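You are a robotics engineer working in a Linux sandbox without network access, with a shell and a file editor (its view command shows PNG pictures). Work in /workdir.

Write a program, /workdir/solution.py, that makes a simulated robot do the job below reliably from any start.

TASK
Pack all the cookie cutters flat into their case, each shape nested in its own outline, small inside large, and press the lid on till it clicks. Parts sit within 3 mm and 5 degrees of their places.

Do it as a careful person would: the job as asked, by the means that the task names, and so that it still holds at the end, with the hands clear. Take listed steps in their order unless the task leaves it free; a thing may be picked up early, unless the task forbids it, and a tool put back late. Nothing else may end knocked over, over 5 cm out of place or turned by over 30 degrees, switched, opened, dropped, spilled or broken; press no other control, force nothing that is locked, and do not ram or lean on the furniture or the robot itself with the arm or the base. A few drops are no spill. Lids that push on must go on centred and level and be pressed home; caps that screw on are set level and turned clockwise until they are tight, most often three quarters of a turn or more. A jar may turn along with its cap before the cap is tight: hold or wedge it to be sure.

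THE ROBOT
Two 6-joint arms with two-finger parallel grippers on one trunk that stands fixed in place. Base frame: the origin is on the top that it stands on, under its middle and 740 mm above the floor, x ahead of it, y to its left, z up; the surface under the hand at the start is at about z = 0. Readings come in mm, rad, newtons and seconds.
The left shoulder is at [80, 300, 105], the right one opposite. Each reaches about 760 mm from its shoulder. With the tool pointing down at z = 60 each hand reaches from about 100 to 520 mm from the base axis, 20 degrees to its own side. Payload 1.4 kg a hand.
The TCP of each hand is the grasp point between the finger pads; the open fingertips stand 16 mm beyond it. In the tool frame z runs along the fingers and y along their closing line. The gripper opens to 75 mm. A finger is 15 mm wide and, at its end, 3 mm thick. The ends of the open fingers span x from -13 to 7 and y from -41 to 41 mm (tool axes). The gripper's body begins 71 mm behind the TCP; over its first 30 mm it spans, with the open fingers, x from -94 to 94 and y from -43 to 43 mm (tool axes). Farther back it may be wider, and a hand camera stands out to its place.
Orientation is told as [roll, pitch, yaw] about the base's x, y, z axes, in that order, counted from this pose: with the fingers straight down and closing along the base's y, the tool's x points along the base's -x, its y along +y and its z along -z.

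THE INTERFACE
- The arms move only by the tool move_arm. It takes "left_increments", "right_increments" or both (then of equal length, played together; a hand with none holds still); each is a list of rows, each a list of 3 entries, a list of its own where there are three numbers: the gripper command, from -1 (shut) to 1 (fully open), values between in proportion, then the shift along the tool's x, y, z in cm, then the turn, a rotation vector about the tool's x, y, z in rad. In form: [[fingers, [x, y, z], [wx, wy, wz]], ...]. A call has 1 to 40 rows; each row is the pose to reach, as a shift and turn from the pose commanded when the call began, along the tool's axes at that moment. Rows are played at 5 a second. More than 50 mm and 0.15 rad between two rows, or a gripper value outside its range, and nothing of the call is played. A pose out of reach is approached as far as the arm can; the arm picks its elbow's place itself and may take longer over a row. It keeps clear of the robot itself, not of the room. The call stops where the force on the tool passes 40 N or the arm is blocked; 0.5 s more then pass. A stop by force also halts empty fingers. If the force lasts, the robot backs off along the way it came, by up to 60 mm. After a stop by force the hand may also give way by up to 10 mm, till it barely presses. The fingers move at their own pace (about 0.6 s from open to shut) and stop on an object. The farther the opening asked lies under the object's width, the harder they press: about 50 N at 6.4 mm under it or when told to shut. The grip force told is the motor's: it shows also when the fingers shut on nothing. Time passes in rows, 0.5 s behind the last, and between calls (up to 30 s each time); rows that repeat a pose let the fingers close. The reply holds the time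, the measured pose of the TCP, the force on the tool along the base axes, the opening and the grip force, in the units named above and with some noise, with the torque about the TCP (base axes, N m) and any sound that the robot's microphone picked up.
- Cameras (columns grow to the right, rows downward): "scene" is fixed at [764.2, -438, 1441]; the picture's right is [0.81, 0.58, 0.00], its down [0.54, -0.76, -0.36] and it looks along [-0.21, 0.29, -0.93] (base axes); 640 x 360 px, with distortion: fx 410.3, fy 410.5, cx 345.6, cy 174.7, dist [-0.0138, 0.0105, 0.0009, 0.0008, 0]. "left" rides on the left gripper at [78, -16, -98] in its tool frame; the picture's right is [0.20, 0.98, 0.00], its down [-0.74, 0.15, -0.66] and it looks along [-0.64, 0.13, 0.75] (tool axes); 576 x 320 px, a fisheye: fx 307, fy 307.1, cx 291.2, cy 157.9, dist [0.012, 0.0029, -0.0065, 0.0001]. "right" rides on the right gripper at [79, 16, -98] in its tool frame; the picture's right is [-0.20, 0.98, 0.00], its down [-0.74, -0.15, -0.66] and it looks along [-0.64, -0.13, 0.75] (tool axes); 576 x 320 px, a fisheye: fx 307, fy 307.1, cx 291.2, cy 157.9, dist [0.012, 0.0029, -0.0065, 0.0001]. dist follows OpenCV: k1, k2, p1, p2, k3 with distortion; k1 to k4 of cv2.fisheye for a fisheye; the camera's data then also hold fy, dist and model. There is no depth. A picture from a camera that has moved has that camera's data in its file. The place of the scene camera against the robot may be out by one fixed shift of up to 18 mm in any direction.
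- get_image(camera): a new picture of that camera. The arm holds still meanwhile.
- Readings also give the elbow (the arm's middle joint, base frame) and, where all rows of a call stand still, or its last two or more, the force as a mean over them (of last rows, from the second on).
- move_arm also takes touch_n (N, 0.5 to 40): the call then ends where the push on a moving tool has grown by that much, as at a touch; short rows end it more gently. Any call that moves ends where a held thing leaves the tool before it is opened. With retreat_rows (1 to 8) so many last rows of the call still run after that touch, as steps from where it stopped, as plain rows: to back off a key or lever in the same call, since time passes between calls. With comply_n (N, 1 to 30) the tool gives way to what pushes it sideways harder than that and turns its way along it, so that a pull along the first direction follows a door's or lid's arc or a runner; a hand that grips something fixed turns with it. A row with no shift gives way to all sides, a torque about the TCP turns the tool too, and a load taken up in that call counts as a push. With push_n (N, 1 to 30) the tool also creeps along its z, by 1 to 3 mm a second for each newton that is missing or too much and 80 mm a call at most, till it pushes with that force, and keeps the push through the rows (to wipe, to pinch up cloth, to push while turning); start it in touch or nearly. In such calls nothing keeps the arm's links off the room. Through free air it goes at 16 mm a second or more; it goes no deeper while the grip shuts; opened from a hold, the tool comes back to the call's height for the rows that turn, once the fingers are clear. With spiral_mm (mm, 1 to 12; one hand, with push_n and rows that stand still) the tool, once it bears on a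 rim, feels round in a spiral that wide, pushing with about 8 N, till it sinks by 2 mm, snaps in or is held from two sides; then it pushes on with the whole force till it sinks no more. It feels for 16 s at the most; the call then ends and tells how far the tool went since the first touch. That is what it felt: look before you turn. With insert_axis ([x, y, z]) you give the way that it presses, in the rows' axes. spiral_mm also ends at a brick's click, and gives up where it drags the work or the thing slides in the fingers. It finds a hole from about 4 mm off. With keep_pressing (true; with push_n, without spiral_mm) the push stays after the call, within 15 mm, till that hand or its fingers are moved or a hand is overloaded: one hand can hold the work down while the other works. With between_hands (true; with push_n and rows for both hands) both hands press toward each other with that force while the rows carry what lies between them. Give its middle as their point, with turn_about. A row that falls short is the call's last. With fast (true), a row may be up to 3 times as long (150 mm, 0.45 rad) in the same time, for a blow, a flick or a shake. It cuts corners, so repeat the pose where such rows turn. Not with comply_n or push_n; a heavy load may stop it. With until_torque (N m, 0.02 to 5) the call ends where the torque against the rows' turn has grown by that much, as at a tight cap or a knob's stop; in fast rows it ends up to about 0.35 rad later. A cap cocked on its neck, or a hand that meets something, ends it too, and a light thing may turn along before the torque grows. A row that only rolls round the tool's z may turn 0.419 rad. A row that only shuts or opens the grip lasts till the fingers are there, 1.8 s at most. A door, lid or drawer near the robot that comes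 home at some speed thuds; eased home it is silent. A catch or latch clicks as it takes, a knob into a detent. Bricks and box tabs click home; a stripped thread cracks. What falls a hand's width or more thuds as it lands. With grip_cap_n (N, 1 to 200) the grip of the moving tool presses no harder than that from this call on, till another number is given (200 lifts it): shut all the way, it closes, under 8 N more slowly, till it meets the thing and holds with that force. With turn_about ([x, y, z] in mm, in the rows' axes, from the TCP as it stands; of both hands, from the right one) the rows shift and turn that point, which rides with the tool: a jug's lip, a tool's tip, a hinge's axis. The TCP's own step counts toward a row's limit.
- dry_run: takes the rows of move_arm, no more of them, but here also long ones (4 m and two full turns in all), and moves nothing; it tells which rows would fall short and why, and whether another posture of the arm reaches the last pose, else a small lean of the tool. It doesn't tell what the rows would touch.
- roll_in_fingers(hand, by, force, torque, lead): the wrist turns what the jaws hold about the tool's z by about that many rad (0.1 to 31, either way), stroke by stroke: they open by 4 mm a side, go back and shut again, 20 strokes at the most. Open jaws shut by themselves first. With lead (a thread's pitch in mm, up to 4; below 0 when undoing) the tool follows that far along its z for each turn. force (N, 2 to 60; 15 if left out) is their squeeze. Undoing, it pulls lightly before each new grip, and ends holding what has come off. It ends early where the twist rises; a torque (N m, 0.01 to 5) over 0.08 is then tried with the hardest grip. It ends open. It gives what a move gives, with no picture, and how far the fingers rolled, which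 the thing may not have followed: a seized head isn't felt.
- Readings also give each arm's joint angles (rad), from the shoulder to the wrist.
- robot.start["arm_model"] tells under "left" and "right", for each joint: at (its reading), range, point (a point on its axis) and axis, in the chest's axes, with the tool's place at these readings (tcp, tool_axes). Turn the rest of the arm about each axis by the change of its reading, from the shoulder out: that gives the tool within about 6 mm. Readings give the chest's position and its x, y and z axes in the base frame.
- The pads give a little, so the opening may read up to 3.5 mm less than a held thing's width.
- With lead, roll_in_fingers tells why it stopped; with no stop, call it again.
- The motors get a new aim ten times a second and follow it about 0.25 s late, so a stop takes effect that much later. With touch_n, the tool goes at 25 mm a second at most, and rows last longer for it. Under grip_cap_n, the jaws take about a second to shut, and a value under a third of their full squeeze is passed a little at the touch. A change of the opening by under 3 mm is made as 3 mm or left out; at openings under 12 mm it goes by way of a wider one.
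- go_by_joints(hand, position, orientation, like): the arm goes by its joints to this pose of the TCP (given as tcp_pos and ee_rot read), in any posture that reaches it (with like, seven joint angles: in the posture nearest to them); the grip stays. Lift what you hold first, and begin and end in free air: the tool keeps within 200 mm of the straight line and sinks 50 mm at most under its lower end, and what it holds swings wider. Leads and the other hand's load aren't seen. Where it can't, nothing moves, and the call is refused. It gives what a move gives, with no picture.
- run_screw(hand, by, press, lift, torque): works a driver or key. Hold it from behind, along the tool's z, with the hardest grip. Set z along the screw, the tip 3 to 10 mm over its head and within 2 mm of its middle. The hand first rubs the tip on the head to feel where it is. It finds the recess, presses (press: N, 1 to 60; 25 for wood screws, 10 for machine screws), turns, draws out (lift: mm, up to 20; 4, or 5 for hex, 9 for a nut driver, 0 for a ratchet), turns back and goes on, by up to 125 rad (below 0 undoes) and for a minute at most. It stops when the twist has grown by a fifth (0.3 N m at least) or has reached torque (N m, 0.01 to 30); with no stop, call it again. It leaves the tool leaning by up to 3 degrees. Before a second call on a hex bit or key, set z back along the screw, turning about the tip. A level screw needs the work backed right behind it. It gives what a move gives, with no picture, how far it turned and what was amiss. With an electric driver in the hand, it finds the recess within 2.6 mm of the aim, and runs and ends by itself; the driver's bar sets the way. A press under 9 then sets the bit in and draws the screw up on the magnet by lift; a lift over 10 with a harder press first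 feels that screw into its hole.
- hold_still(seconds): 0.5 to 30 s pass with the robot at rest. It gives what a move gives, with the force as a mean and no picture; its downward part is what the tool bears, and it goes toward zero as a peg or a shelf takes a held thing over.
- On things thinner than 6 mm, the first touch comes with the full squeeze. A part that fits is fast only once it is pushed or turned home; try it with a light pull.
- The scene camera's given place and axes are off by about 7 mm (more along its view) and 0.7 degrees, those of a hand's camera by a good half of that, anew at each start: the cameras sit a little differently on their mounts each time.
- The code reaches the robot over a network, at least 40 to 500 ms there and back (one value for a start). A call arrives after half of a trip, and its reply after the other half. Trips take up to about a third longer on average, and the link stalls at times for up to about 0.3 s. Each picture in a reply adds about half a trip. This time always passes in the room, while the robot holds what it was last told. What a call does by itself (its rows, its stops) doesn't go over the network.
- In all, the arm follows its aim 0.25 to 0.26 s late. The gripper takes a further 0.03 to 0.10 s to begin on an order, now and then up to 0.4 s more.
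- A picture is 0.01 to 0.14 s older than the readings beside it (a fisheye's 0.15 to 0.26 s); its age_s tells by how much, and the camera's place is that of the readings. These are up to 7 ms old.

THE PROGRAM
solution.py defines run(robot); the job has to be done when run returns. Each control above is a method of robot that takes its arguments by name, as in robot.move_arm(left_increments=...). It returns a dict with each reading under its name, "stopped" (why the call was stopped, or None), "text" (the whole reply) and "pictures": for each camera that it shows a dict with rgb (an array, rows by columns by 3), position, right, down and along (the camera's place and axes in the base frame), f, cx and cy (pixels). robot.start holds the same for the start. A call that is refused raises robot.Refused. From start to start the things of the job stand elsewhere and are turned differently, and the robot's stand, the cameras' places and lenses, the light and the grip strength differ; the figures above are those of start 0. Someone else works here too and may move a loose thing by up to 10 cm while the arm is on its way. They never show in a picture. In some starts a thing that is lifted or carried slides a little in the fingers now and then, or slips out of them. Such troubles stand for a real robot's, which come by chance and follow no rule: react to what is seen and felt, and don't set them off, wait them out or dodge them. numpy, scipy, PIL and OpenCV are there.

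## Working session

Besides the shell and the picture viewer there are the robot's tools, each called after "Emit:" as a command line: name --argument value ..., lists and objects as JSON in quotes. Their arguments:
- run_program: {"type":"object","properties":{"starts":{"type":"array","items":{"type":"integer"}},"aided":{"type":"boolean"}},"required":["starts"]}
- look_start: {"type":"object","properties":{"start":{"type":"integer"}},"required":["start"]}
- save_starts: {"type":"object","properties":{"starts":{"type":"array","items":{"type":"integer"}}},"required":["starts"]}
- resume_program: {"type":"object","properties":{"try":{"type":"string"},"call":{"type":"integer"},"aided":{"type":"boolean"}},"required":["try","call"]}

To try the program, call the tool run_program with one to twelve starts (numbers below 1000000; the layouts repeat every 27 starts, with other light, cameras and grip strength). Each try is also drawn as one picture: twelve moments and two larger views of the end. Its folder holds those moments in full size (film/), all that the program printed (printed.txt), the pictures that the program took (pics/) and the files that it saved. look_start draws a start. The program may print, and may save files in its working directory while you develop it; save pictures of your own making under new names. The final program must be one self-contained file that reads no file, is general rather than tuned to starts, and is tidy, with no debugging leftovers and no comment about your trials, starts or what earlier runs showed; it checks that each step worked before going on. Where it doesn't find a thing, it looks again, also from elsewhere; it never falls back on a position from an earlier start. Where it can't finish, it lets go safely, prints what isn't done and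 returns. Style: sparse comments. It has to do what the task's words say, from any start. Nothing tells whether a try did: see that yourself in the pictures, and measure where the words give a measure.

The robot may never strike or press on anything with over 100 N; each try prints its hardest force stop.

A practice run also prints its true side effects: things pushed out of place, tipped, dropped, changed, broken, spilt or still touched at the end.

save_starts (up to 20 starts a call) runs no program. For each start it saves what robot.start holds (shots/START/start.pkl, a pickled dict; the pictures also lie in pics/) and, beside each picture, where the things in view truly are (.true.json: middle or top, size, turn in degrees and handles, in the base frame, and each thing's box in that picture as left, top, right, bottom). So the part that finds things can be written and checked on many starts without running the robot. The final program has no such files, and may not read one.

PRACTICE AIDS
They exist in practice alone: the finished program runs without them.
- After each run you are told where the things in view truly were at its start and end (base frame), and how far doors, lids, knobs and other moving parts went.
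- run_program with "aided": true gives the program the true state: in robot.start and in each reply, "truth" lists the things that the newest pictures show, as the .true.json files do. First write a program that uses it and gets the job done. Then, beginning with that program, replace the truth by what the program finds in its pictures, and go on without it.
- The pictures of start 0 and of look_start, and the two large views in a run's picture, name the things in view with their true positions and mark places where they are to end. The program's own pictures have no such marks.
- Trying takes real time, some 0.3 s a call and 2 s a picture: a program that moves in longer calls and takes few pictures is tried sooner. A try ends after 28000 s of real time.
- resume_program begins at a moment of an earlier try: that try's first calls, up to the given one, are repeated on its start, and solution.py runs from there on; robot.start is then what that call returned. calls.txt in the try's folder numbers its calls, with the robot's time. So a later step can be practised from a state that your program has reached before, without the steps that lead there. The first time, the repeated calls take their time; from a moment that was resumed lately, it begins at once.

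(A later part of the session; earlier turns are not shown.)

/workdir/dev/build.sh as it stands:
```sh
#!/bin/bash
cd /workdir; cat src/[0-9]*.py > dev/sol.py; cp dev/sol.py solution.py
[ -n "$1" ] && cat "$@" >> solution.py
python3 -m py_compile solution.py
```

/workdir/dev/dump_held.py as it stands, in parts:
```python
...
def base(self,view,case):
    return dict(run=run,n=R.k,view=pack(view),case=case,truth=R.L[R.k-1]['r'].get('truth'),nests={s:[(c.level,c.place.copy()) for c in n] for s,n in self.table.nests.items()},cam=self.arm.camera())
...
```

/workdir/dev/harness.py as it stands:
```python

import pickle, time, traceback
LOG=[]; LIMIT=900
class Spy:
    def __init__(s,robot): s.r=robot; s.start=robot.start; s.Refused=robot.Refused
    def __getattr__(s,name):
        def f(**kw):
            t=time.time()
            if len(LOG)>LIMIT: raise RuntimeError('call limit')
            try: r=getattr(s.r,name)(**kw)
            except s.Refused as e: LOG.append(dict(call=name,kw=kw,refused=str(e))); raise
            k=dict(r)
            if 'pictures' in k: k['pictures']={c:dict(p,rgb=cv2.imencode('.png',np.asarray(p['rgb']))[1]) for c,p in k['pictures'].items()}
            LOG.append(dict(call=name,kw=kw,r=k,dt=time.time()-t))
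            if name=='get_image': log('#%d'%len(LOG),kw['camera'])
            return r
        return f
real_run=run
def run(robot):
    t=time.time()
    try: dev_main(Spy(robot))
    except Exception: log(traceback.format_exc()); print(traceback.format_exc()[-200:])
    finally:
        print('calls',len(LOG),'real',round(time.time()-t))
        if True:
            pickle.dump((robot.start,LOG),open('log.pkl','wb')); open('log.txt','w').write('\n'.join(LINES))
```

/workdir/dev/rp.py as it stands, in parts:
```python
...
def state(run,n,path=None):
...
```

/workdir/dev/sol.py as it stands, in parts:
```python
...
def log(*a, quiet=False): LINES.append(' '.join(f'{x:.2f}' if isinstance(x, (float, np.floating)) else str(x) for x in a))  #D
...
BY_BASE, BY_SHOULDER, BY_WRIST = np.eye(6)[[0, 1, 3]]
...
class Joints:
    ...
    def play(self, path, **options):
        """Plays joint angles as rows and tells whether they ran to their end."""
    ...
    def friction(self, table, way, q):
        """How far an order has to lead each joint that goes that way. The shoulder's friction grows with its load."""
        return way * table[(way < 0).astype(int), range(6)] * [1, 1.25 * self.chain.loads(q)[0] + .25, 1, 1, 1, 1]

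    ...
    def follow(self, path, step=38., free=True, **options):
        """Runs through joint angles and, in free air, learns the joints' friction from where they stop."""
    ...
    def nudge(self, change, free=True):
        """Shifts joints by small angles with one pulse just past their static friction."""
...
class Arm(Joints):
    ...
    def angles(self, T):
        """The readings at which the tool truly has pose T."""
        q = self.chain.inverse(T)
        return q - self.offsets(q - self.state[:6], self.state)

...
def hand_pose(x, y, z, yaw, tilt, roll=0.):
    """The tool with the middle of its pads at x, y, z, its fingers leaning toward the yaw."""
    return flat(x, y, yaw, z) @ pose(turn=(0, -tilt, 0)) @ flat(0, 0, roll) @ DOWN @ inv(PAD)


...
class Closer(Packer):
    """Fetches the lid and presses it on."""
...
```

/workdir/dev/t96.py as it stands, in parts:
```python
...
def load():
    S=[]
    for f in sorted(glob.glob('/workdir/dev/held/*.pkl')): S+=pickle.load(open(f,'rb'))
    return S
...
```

```bash
cd /workdir && cat > dev/x.py <<'E'
def dev_main(robot):
    job=Closer(robot); arm=job.idle; arm.anchor(); arm.state[:9]=0
    for r in (640,620,590,540):
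      for anchor in (0,1):
        q=arm.angles(hand_pose(*arm.chain.base[:2]+(r-60,0),150,0,.42))
        arm.follow([arm.angles(hand_pose(*arm.chain.base[:2]+(450,0),190,0,.42)),q+[0,-.08,0,0,0,0]]); arm.anchor()
        arm.follow([q+[0,-.06,0,0,0,0],q+[0,-.03,0,0,0,0],q],step=12)
        out=[]
        for ch in ([0,0,0,.006,0,0],[0,-.01,0,0,0,0],[0,.009,0,0,0,0],[0,.009,0,0,0,0],[0,-.009,0,-.008,0,0],[0,.009,0,0,0,0]):
            if anchor: 
                b=arm.motor; arm.anchor(); out.append('a%.0f'%((arm.motor-b)[2]*1000))
            b=arm.motor; arm.nudge(np.array(ch)); out.append('%.0f/%.0f'%tuple((arm.motor-b)[1:3]*1000))
        print(round(q[2],2),anchor,*out)
E
dev/build.sh dev/harness.py dev/x.py
```

```text
(no output)
```

Emit:
run_program --starts '[28,102]' --aided true

```text
start 28: the program ran to its end; ended at 187 s after 100 calls; force stops 0; side effects: none; picture: runs/043_start28/film.png
truly, at the start (base frame, mm): large star cutter middle [333.0, 143.0, 11.0], turned -175.0 degrees; medium star cutter middle [150.0, -246.0, 11.0], turned 8.0 degrees; small star cutter middle [125.0, -415.0, 11.0], turned -58.0 degrees; large heart cutter middle [268.0, -680.0, 11.0], turned 15.0 degrees; medium heart cutter middle [624.0, -148.0, 11.0], turned -97.0 degrees; small heart cutter middle [341.0, -460.0, 11.0], turned -67.0 degrees; large round cutter middle [188.0, -510.0, 11.0], turned -88.0 degrees; medium round cutter middle [461.0, -118.0, 11.0], turned -171.0 degrees; small round cutter middle [283.0, -583.0, 11.0], turned 151.0 degrees; tiny round cutter middle [118.0, -170.0, 11.0], turned 55.0 degrees; large square cutter middle [404.0, -645.0, 11.0], turned 8.0 degrees; medium square cutter middle [271.0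, -39.0, 11.0], turned 57.0 degrees; small square cutter middle [399.0, 60.0, 11.0], turned 58.0 degrees; cutter case lid middle [590.0, -389.0, 21.0], turned 24.0 degrees; cookie cutter case middle [320.0, -300.0, 18.0], turned -90.0 degrees
truly, at the end (base frame, mm): large star cutter middle [333.0, 143.0, 11.0], turned -175.0 degrees; medium star cutter middle [150.0, -246.0, 11.0], turned 8.0 degrees; small star cutter middle [125.0, -415.0, 11.0], turned -58.0 degrees; large heart cutter middle [268.0, -680.0, 11.0], turned 15.0 degrees; medium heart cutter middle [624.0, -148.0, 11.0], turned -97.0 degrees; small heart cutter middle [341.0, -460.0, 11.0], turned -67.0 degrees; large round cutter middle [188.0, -510.0, 11.0], turned -88.0 degrees; medium round cutter middle [461.0, -118.0, 11.0], turned -171.0 degrees; small round cutter middle [283.0, -583.0, 11.0], turned 151.0 degrees; tiny round cutter middle [118.0, -170.0, 11.0], turned 55.0 degrees; large square cutter middle [404.0, -645.0, 11.0], turned 8.0 degrees; medium square cutter middle [271.0, -39.0, 11.0], turned 57.0 degrees; small square cutter middle [399.0, 60.0, 11.0], turned 58.0 degrees; cutter case lid middle [590.0, -389.0, 21.0], turned 24.0 degrees; cookie cutter case middle [320.0, -300.0, 18.0], turned -90.0 degrees
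0.39 0 -11/31 -24/46 1/13 -5/46 -15/31 8/7
0.39 1 a-2 -18/35 a0 -40/82 a11 30/-15 a16 1/16 a14 -4/7 a-4 5/23
0.39 0 1/8 -29/57 25/-10 17/-11 42/-123 34/-15
0.39 1 a-16 -18/47 a-6 -11/14 a14 -2/12 a-11 5/-5 a16 12/-49 a-7 5/39
0.39 0 2/-5 1/-7 -3/19 8/54 -25/31 13/32
0.39 1 a-24 -4/5 a22 6/-24 a49 24/3 a37 -5/45 a9 4/-24 a7 14/23
0.85 0 -0/-0 -18/27 4/5 4/18 -7/10 9/7
0.85 1 a2 -0/0 a1 -2/-0 a0 16/1 a-2 4/7 a2 -11/3 a-2 5/15
calls 100 real 100

start 102: the program ran to its end; ended at 159 s after 102 calls; force stops 0; side effects: none; picture: runs/043_start102/film.png
truly, at the start (base frame, mm): large star cutter middle [298.0, 212.0, 11.0], turned -75.0 degrees; medium star cutter middle [420.0, 6.0, 11.0], turned -90.0 degrees; small star cutter middle [473.0, -436.0, 11.0], turned 91.0 degrees; large heart cutter middle [423.0, -524.0, 11.0], turned -107.0 degrees; medium heart cutter middle [318.0, 23.0, 11.0], turned -150.0 degrees; small heart cutter middle [778.0, -365.0, 11.0], turned 75.0 degrees; large round cutter middle [708.0, -479.0, 11.0], turned -151.0 degrees; medium round cutter middle [272.0, -316.0, 11.0], turned 56.0 degrees; small round cutter middle [792.0, -263.0, 11.0], turned -28.0 degrees; tiny round cutter middle [60.0, -114.0, 11.0], turned 62.0 degrees; large square cutter middle [625.0, -396.0, 11.0], turned -24.0 degrees; medium square cutter middle [209.0, 106.0, 11.0], turned 25.0 degrees; small square cutter middle [281.0, -89.0, 11.0], turned -92.0 degrees; cutter case lid middle [700.0, -99.0, 21.0], turned -119.0 degrees; cookie cutter case middle [438.0, -198.0, 18.0], turned -45.0 degrees
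truly, at the end (base frame, mm): large star cutter middle [298.0, 212.0, 11.0], turned -75.0 degrees; medium star cutter middle [420.0, 6.0, 11.0], turned -90.0 degrees; small star cutter middle [473.0, -436.0, 11.0], turned 91.0 degrees; large heart cutter middle [423.0, -524.0, 11.0], turned -107.0 degrees; medium heart cutter middle [318.0, 23.0, 11.0], turned -150.0 degrees; small heart cutter middle [778.0, -365.0, 11.0], turned 75.0 degrees; large round cutter middle [708.0, -479.0, 11.0], turned -151.0 degrees; medium round cutter middle [272.0, -316.0, 11.0], turned 56.0 degrees; small round cutter middle [792.0, -263.0, 11.0], turned -28.0 degrees; tiny round cutter middle [60.0, -114.0, 11.0], turned 62.0 degrees; large square cutter middle [625.0, -396.0, 11.0], turned -24.0 degrees; medium square cutter middle [209.0, 106.0, 11.0], turned 25.0 degrees; small square cutter middle [281.0, -89.0, 11.0], turned -92.0 degrees; cutter case lid middle [700.0, -99.0, 21.0], turned -119.0 degrees; cookie cutter case middle [438.0, -198.0, 18.0], turned -45.0 degrees
0.39 0 -5/-21 -47/49 17/59 12/30 -5/23 5/-13
0.39 1 a14 3/3 a12 -28/53 a-7 -3/-12 a14 18/23 a11 -8/-52 a1 14/42
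0.39 0 5/56 -32/44 34/-46 20/-27 -10/-38 25/-3
0.39 1 a36 -6/11 a19 -12/-17 a-9 -3/10 a2 1/-26 a-5 -6/-44 a82 11/-9
0.39 0 7/28 -10/30 -3/-2 11/49 -5/16 3/15
0.39 1 a21 -0/34 a20 -10/17 a20 13/20 a26 21/-46 a-8 -9/12 a1 -4/-13
0.86 0 -0/6 -0/-1 1/8 -1/16 -6/9 3/7
0.86 1 a-2 1/-2 a2 -11/6 a-1 10/-0 a5 7/5 a2 -5/0 a1 4/8
calls 102 real 86
```

```bash
cd /workdir && cat > dev/x.py <<'E'
def dev_main(robot):
    job=Closer(robot); arm=job.idle; arm.anchor(); arm.state[:9]=0
    def pulse(ch,n,m):
        before,sign=arm.motor,np.sign(ch); peak,end=before+arm.friction(arm.stick,sign,before)+ch/arm.GAIN,before+ch
        a=arm.aim
        arm.play([a+(peak-a)*(k+1)/n for k in range(n)]+[peak+(end-peak)*(k+1)/m for k in range(m)]+[end])
    for r in (555,535,510):
      for n,m,anchor in ((1,1,0),(3,1,0),(3,3,0),(5,3,0),(3,3,1)):
        q=arm.angles(hand_pose(*arm.chain.base[:2]+(r-60,0),150,0,.42))
        arm.follow([q+[0,-.12,.1,0,0,0]]); arm.anchor()
        arm.follow([q+[0,-.06,0,0,0,0],q+[0,-.03,0,0,0,0],q],step=12)
        out=[]
        for ch in (.009,.009,.009,-.009,-.009,.009,.009):
            if anchor: arm.anchor()
            b=arm.motor; pulse(ch*BY_SHOULDER,n,m); out.append('%.0f/%.0f'%tuple((arm.motor-b)[1:3]*1000))
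        print(round(q[2],2),n,m,anchor,*out)
E
dev/build.sh dev/harness.py dev/x.py
```

```text
(no output)
```

Emit:
run_program --starts '[28,102]' --aided true

```text
start 28: the program ran to its end; ended at 341 s after 172 calls; force stops 0; side effects: none; picture: runs/044_start28/film.png
truly, at the start (base frame, mm): large star cutter middle [333.0, 143.0, 11.0], turned -175.0 degrees; medium star cutter middle [150.0, -246.0, 11.0], turned 8.0 degrees; small star cutter middle [125.0, -415.0, 11.0], turned -58.0 degrees; large heart cutter middle [268.0, -680.0, 11.0], turned 15.0 degrees; medium heart cutter middle [624.0, -148.0, 11.0], turned -97.0 degrees; small heart cutter middle [341.0, -460.0, 11.0], turned -67.0 degrees; large round cutter middle [188.0, -510.0, 11.0], turned -88.0 degrees; medium round cutter middle [461.0, -118.0, 11.0], turned -171.0 degrees; small round cutter middle [283.0, -583.0, 11.0], turned 151.0 degrees; tiny round cutter middle [118.0, -170.0, 11.0], turned 55.0 degrees; large square cutter middle [404.0, -645.0, 11.0], turned 8.0 degrees; medium square cutter middle [271.0, -39.0, 11.0], turned 57.0 degrees; small square cutter middle [399.0, 60.0, 11.0], turned 58.0 degrees; cutter case lid middle [590.0, -389.0, 21.0], turned 24.0 degrees; cookie cutter case middle [320.0, -300.0, 18.0], turned -90.0 degrees
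truly, at the end (base frame, mm): large star cutter middle [333.0, 143.0, 11.0], turned -175.0 degrees; medium star cutter middle [150.0, -246.0, 11.0], turned 8.0 degrees; small star cutter middle [125.0, -415.0, 11.0], turned -58.0 degrees; large heart cutter middle [268.0, -680.0, 11.0], turned 15.0 degrees; medium heart cutter middle [624.0, -148.0, 11.0], turned -97.0 degrees; small heart cutter middle [341.0, -460.0, 11.0], turned -67.0 degrees; large round cutter middle [188.0, -510.0, 11.0], turned -88.0 degrees; medium round cutter middle [461.0, -118.0, 11.0], turned -171.0 degrees; small round cutter middle [283.0, -583.0, 11.0], turned 151.0 degrees; tiny round cutter middle [118.0, -170.0, 11.0], turned 55.0 degrees; large square cutter middle [404.0, -645.0, 11.0], turned 8.0 degrees; medium square cutter middle [271.0, -39.0, 11.0], turned 57.0 degrees; small square cutter middle [399.0, 60.0, 11.0], turned 58.0 degrees; cutter case lid middle [590.0, -389.0, 21.0], turned 24.0 degrees; cookie cutter case middle [320.0, -300.0, 18.0], turned -90.0 degrees
0.67 1 1 0 9/-3 4/3 5/0 -12/9 -10/2 3/2 5/-1
0.67 3 1 0 13/5 1/20 14/-7 -17/5 -14/9 7/10 7/1
0.67 3 3 0 14/6 20/-4 13/1 -7/-14 -24/7 14/6 9/8
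0.67 5 3 0 16/9 22/-5 15/-1 -18/-2 -24/1 12/9 6/17
0.67 3 3 1 15/6 15/3 23/2 -23/-0 -22/0 15/0 19/8
0.9 1 1 0 10/2 1/-0 7/-1 -2/2 -6/2 13/-6 7/0
0.9 3 1 0 13/5 7/-0 11/-3 -15/3 -10/1 12/-2 10/0
0.9 3 3 0 18/2 7/14 6/11 -19/9 -22/6 13/-1 18/0
0.9 5 3 0 17/1 16/-2 7/10 -20/4 -27/2 13/5 15/-1
0.9 3 3 1 18/-1 12/3 11/4 -14/-2 -24/-0 10/5 7/7
1.11 1 1 0 11/1 12/-1 4/0 -8/1 -8/0 3/0 3/3
1.11 3 1 0 13/1 12/-1 13/-3 -13/3 -16/0 14/1 14/-2
1.11 3 3 0 17/-2 16/0 14/-3 -22/5 -22/2 15/0 15/-1
1.11 5 3 0 11/-0 15/-0 10/2 -20/1 -18/2 17/-0 16/-2
1.11 3 3 1 13/-0 19/-1 16/-1 -20/1 -21/2 13/1 12/-0
calls 172 real 189

start 102: the program ran to its end; ended at 278 s after 172 calls; force stops 0; side effects: none; picture: runs/044_start102/film.png
truly, at the start (base frame, mm): large star cutter middle [298.0, 212.0, 11.0], turned -75.0 degrees; medium star cutter middle [420.0, 6.0, 11.0], turned -90.0 degrees; small star cutter middle [473.0, -436.0, 11.0], turned 91.0 degrees; large heart cutter middle [423.0, -524.0, 11.0], turned -107.0 degrees; medium heart cutter middle [318.0, 23.0, 11.0], turned -150.0 degrees; small heart cutter middle [778.0, -365.0, 11.0], turned 75.0 degrees; large round cutter middle [708.0, -479.0, 11.0], turned -151.0 degrees; medium round cutter middle [272.0, -316.0, 11.0], turned 56.0 degrees; small round cutter middle [792.0, -263.0, 11.0], turned -28.0 degrees; tiny round cutter middle [60.0, -114.0, 11.0], turned 62.0 degrees; large square cutter middle [625.0, -396.0, 11.0], turned -24.0 degrees; medium square cutter middle [209.0, 106.0, 11.0], turned 25.0 degrees; small square cutter middle [281.0, -89.0, 11.0], turned -92.0 degrees; cutter case lid middle [700.0, -99.0, 21.0], turned -119.0 degrees; cookie cutter case middle [438.0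, -198.0, 18.0], turned -45.0 degrees
truly, at the end (base frame, mm): large star cutter middle [298.0, 212.0, 11.0], turned -75.0 degrees; medium star cutter middle [420.0, 6.0, 11.0], turned -90.0 degrees; small star cutter middle [473.0, -436.0, 11.0], turned 91.0 degrees; large heart cutter middle [423.0, -524.0, 11.0], turned -107.0 degrees; medium heart cutter middle [318.0, 23.0, 11.0], turned -150.0 degrees; small heart cutter middle [778.0, -365.0, 11.0], turned 75.0 degrees; large round cutter middle [708.0, -479.0, 11.0], turned -151.0 degrees; medium round cutter middle [272.0, -316.0, 11.0], turned 56.0 degrees; small round cutter middle [792.0, -263.0, 11.0], turned -28.0 degrees; tiny round cutter middle [60.0, -114.0, 11.0], turned 62.0 degrees; large square cutter middle [625.0, -396.0, 11.0], turned -24.0 degrees; medium square cutter middle [209.0, 106.0, 11.0], turned 25.0 degrees; small square cutter middle [281.0, -89.0, 11.0], turned -92.0 degrees; cutter case lid middle [700.0, -99.0, 21.0], turned -119.0 degrees; cookie cutter case middle [438.0, -198.0, 18.0], turned -45.0 degrees
0.68 1 1 0 11/14 2/5 2/23 -11/9 -4/5 9/5 13/-0
0.68 3 1 0 16/-9 4/7 10/11 -8/2 -25/8 12/4 1/10
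0.68 3 3 0 20/-7 36/-7 26/-12 -24/8 -39/33 21/7 14/-5
0.68 5 3 0 19/-1 18/-0 18/-9 -13/13 -13/-6 7/16 15/-25
0.68 3 3 1 18/1 29/-9 20/8 -28/15 -36/20 37/-8 14/3
0.91 1 1 0 10/-1 6/0 2/0 -10/-1 -1/-3 14/-2 10/-0
0.91 3 1 0 15/0 14/8 8/1 -22/-3 -6/-1 18/-4 11/4
0.91 3 3 0 22/-1 8/4 14/-1 -27/2 -29/7 12/4 15/4
0.91 5 3 0 19/-2 15/-3 16/5 -25/12 -31/12 18/-0 17/0
0.91 3 3 1 12/1 12/7 10/4 -21/4 -22/-2 11/1 5/12
1.11 1 1 0 6/-2 5/1 12/1 -7/-2 -10/-0 1/18 2/2
1.11 3 1 0 21/-3 3/2 12/-0 -17/-1 -16/-0 17/-1 11/2
1.11 3 3 0 18/-4 13/4 12/0 -25/-0 -23/2 19/0 16/2
1.11 5 3 0 17/-2 17/2 14/0 -18/-0 -27/4 17/2 16/0
1.11 3 3 1 10/4 10/1 21/1 -15/1 -20/-0 11/0 19/1
calls 172 real 156
```

```bash
cd /workdir && sed -n 2066,2135p runs/042_start105/log.txt | grep -v "^tip\|^survey\|^#" | cut -c1-170 | awk 'NR<=14 || NR>=26' | head -40; python3 - <<'E'
import pickle,numpy as np
s,L=pickle.load(open('/workdir/runs/042_start105/log.pkl','rb'))
print(len(L))
for k in range(1300,1345):
    c=L[k]
    if c['call'] in('move_arm','go_by_joints') and 'r' in c: print(k+1,c['call'],c['r']['left_tcp_pos'],c['r']['right_tcp_pos'],c['r']['right_joint angles'])
E
```

```text
spot 1 [ 102. -378.] 0.00 None 0 0
spot 1 [ 102. -378.] 13.00 None 0 0
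no viewpoint [-246.  318.   11.]
spot 1 [-246.  318.] 0.00 heart 0.77 66
dry right hand would fall short: row 9, 10, 11, 12, 13, 14, 15, 16, 17, 18, 19, 20, 21 (row 9: the arm would meet the robot's body; short by 7.0 mm and 0.0 rad; no clear 
dry right hand would fall short: row 9, 10, 11, 12, 13, 14, 15, 16, 17 (row 9: the arm would meet the robot's body; short by 10.0 mm and 0.0 rad; no clear posture reaches
dry right hand would fall short: row 22, 23, 24, 25, 26, 27, 28, 29, 30, 31, 32, 33, 34, 35, 36, 37, 38 (row 22: the arm would meet the robot's body; short by 6.0 mm and 
dry right hand would fall short: row 25, 26, 27, 28, 29, 30, 31, 32, 33, 34, 35, 36, 37 (row 25: the arm would meet the robot's body; short by 9.0 mm and 0.105 rad; no cl
dry right hand would fall short: row 9, 10, 11, 12, 13, 14, 15 (row 9: the arm would meet the robot's body; short by 17.0 mm and 0.017 rad; no clear posture reaches the l
dry right hand would fall short: row 9, 10, 11, 12, 13, 14, 15, 16, 17, 18, 19, 20, 21 (row 9: the arm would meet the robot's body; short by 6.0 mm and 0.0 rad; another p
dry right hand would fall short: row 9, 10, 11, 12, 13, 14, 15, 16, 17, 18, 19, 20, 21 (row 9: the arm would meet the robot's body; short by 7.0 mm and 0.017 rad; no clea
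dry right hand would fall short: row 26, 27, 28, 29, 30, 31, 32, 33, 34, 35, 36, 37 (row 26: the arm would meet the robot's body; short by 3.0 mm and 0.052 rad; no clear 
dry right hand would fall short: row 9, 10, 11, 12, 13, 14, 15, 16, 17, 18, 19, 20, 21 (row 9: the arm would meet the robot's body; short by 11.0 mm and 0.017 rad; no cle
dry right hand would fall short: row 20, 21, 22, 23, 24, 25, 26, 27, 28, 29, 30, 31, 32, 33, 34, 35, 36, 37 (row 20: the arm would meet the robot's body; short by 8.0 mm 
dry right hand would fall short: row 9, 10, 11, 12, 13, 14, 15, 16, 17, 18, 19, 20, 21, 22, 23, 24, 25, 26, 27, 28, 29 (row 9: the arm would meet the robot's body; short 
dry right hand would fall short: row 8, 9, 10, 11, 12, 13, 14 (row 8: the arm would meet the robot's body; short by 14.0 mm and 0.017 rad; no clear posture reaches the la
dry right hand would fall short: row 8, 9, 10, 11, 12, 13, 14, 15 (row 8: the arm would meet the robot's body; short by 9.0 mm and 0.017 rad; no clear posture reaches the
dry right hand would fall short: row 8, 9, 10, 11, 12, 13, 14, 15, 16, 17 (row 8: the arm would meet the robot's body; short by 4.0 mm and 0.0 rad; no clear posture reach
TROUBLE the arm could not be folded
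follow [ 0.   9.2 -2.7 -7.9 -1.   0.3] [ 0 -1 -1  1  0  0]
dry right hand would fall short: row 9, 10, 11, 12, 13, 14, 15, 16, 17, 18, 19, 20, 21 (row 9: the arm would meet the robot's body; short by 8.0 mm and 0.0 rad; no clear 
dry right hand would fall short: row 9, 10, 11, 12, 13, 14, 15, 16, 17 (row 9: the arm would meet the robot's body; short by 10.0 mm and 0.0 rad; no clear posture reaches
dry right hand would fall short: row 22, 23, 24, 25, 26, 27, 28, 29, 30, 31, 32, 33, 34, 35, 36, 37, 38 (row 22: the arm would meet the robot's body; short by 6.0 mm and 
dry right hand would fall short: row 25, 26, 27, 28, 29, 30, 31, 32, 33, 34, 35, 36, 37 (row 25: the arm would meet the robot's body; short by 9.0 mm and 0.105 rad; no cl
dry right hand would fall short: row 9, 10, 11, 12, 13, 14, 15 (row 9: the arm would meet the robot's body; short by 18.0 mm and 0.017 rad; no clear posture reaches the l
dry right hand would fall short: row 9, 10, 11, 12, 13, 14, 15, 16, 17, 18, 19, 20, 21 (row 9: the arm would meet the robot's body; short by 5.0 mm and 0.0 rad; another p
dry right hand would fall short: row 9, 10, 11, 12, 13, 14, 15, 16, 17, 18, 19, 20, 21 (row 9: the arm would meet the robot's body; short by 7.0 mm and 0.017 rad; no clea
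dry right hand would fall short: row 26, 27, 28, 29, 30, 31, 32, 33, 34, 35, 36, 37 (row 26: the arm would meet the robot's body; short by 4.0 mm and 0.07 rad; no clear p
dry right hand would fall short: row 9, 10, 11, 12, 13, 14, 15, 16, 17, 18, 19, 20, 21 (row 9: the arm would meet the robot's body; short by 12.0 mm and 0.017 rad; no cle
dry right hand would fall short: row 20, 21, 22, 23, 24, 25, 26, 27, 28, 29, 30, 31, 32, 33, 34, 35, 36, 37 (row 20: the arm would meet the robot's body; short by 8.0 mm 
dry right hand would fall short: row 9, 10, 11, 12, 13, 14, 15, 16, 17 (row 9: the arm would meet the robot's body; short by 10.0 mm and 0.017 rad; no clear posture reach
dry right hand would fall short: row 8, 9, 10, 11, 12, 13, 14 (row 8: the arm would meet the robot's body; short by 6.0 mm and 0.0 rad; no clear posture reaches the last 
dry right hand would fall short: row 9, 10, 11, 12, 13, 14, 15, 16, 17 (row 9: the arm would meet the robot's body; short by 11.0 mm and 0.017 rad; another posture of the
dry right hand would fall short: row 22, 23, 24, 25, 26, 27, 28, 29, 30, 31, 32, 33, 34, 35 (row 22: the arm would meet the robot's body; short by 6.0 mm and 0.07 rad; no
dry right hand would fall short: row 27, 28, 29, 30, 31, 32, 33, 34, 35, 36, 37 (row 27: the arm would meet the robot's body; short by 8.0 mm and 0.07 rad; no clear postu
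dry right hand would fall short: row 8, 9, 10, 11, 12, 13, 14, 15, 16, 17 (row 8: the arm would meet the robot's body; short by 4.0 mm and 0.0 rad; no clear posture reach
dry right hand would fall short: row 9, 10, 11, 12, 13, 14, 15 (row 9: the arm would meet the robot's body; short by 18.0 mm and 0.035 rad; no clear posture reaches the l
dry right hand would fall short: row 9, 10, 11, 12, 13, 14, 15, 16, 17, 18, 19, 20 (row 9: the arm would meet the robot's body; short by 7.0 mm and 0.017 rad; another pos
dry right hand would fall short: row 23, 24, 25, 26, 27, 28, 29, 30, 31, 32, 33, 34 (row 23: the arm would meet the robot's body; short by 6.0 mm and 0.07 rad; no clear p
dry right hand would fall short: row 9, 10, 11, 12, 13, 14, 15, 16, 17, 18, 19, 20, 21 (row 9: the arm would meet the robot's body; short by 12.0 mm and 0.017 rad; no cle
1544
1301 move_arm [227.9, 302.3, 110.3] [-207.2, 111.5, 69.6] [2.262, 0.332, 0.0, 1.899, 0.202, 1.649, -1.489]
1302 go_by_joints [227.9, 302.3, 110.3] [-207.5, 111.4, 70.2] [2.264, 0.332, 0.0, 1.899, 0.202, 1.648, -1.489]
1334 move_arm [227.9, 302.3, 110.3] [-209.5, 112.5, 83.0] [2.264, 0.319, 0.0, 1.861, 0.251, 1.648, -1.489]
```

```bash
cd /workdir && python3 - <<'E'
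import json,glob,numpy as np
P=[]
for s in range(27):
    f=glob.glob(f'shots/{s}/pics/*scene*.true.json')[0]; T=json.load(open(f))
    T=T if isinstance(T,list) else T['things']
    for t in T:
        if 'cutter' in t['name'] and 'case' not in t['name']: P.append((s,*t['centre'][:2]))
P=np.array(P); o=np.argsort(P[:,1])[:14]; print(P[o].round().tolist()); print(P[:,1].max(),P[:,2].min(),P[:,2].max())
E
```

```text
[[14.0, 23.0, -130.0], [24.0, 33.0, -461.0], [5.0, 60.0, -142.0], [21.0, 60.0, -114.0], [19.0, 70.0, -103.0], [6.0, 73.0, -132.0], [12.0, 79.0, 87.0], [19.0, 89.0, 97.0], [23.0, 94.0, -45.0], [17.0, 95.0, -34.0], [15.0, 101.0, 117.0], [9.0, 101.0, 101.0], [25.0, 103.0, -7.0], [5.0, 104.0, 96.0]]
810.0 -680.0 562.0
```

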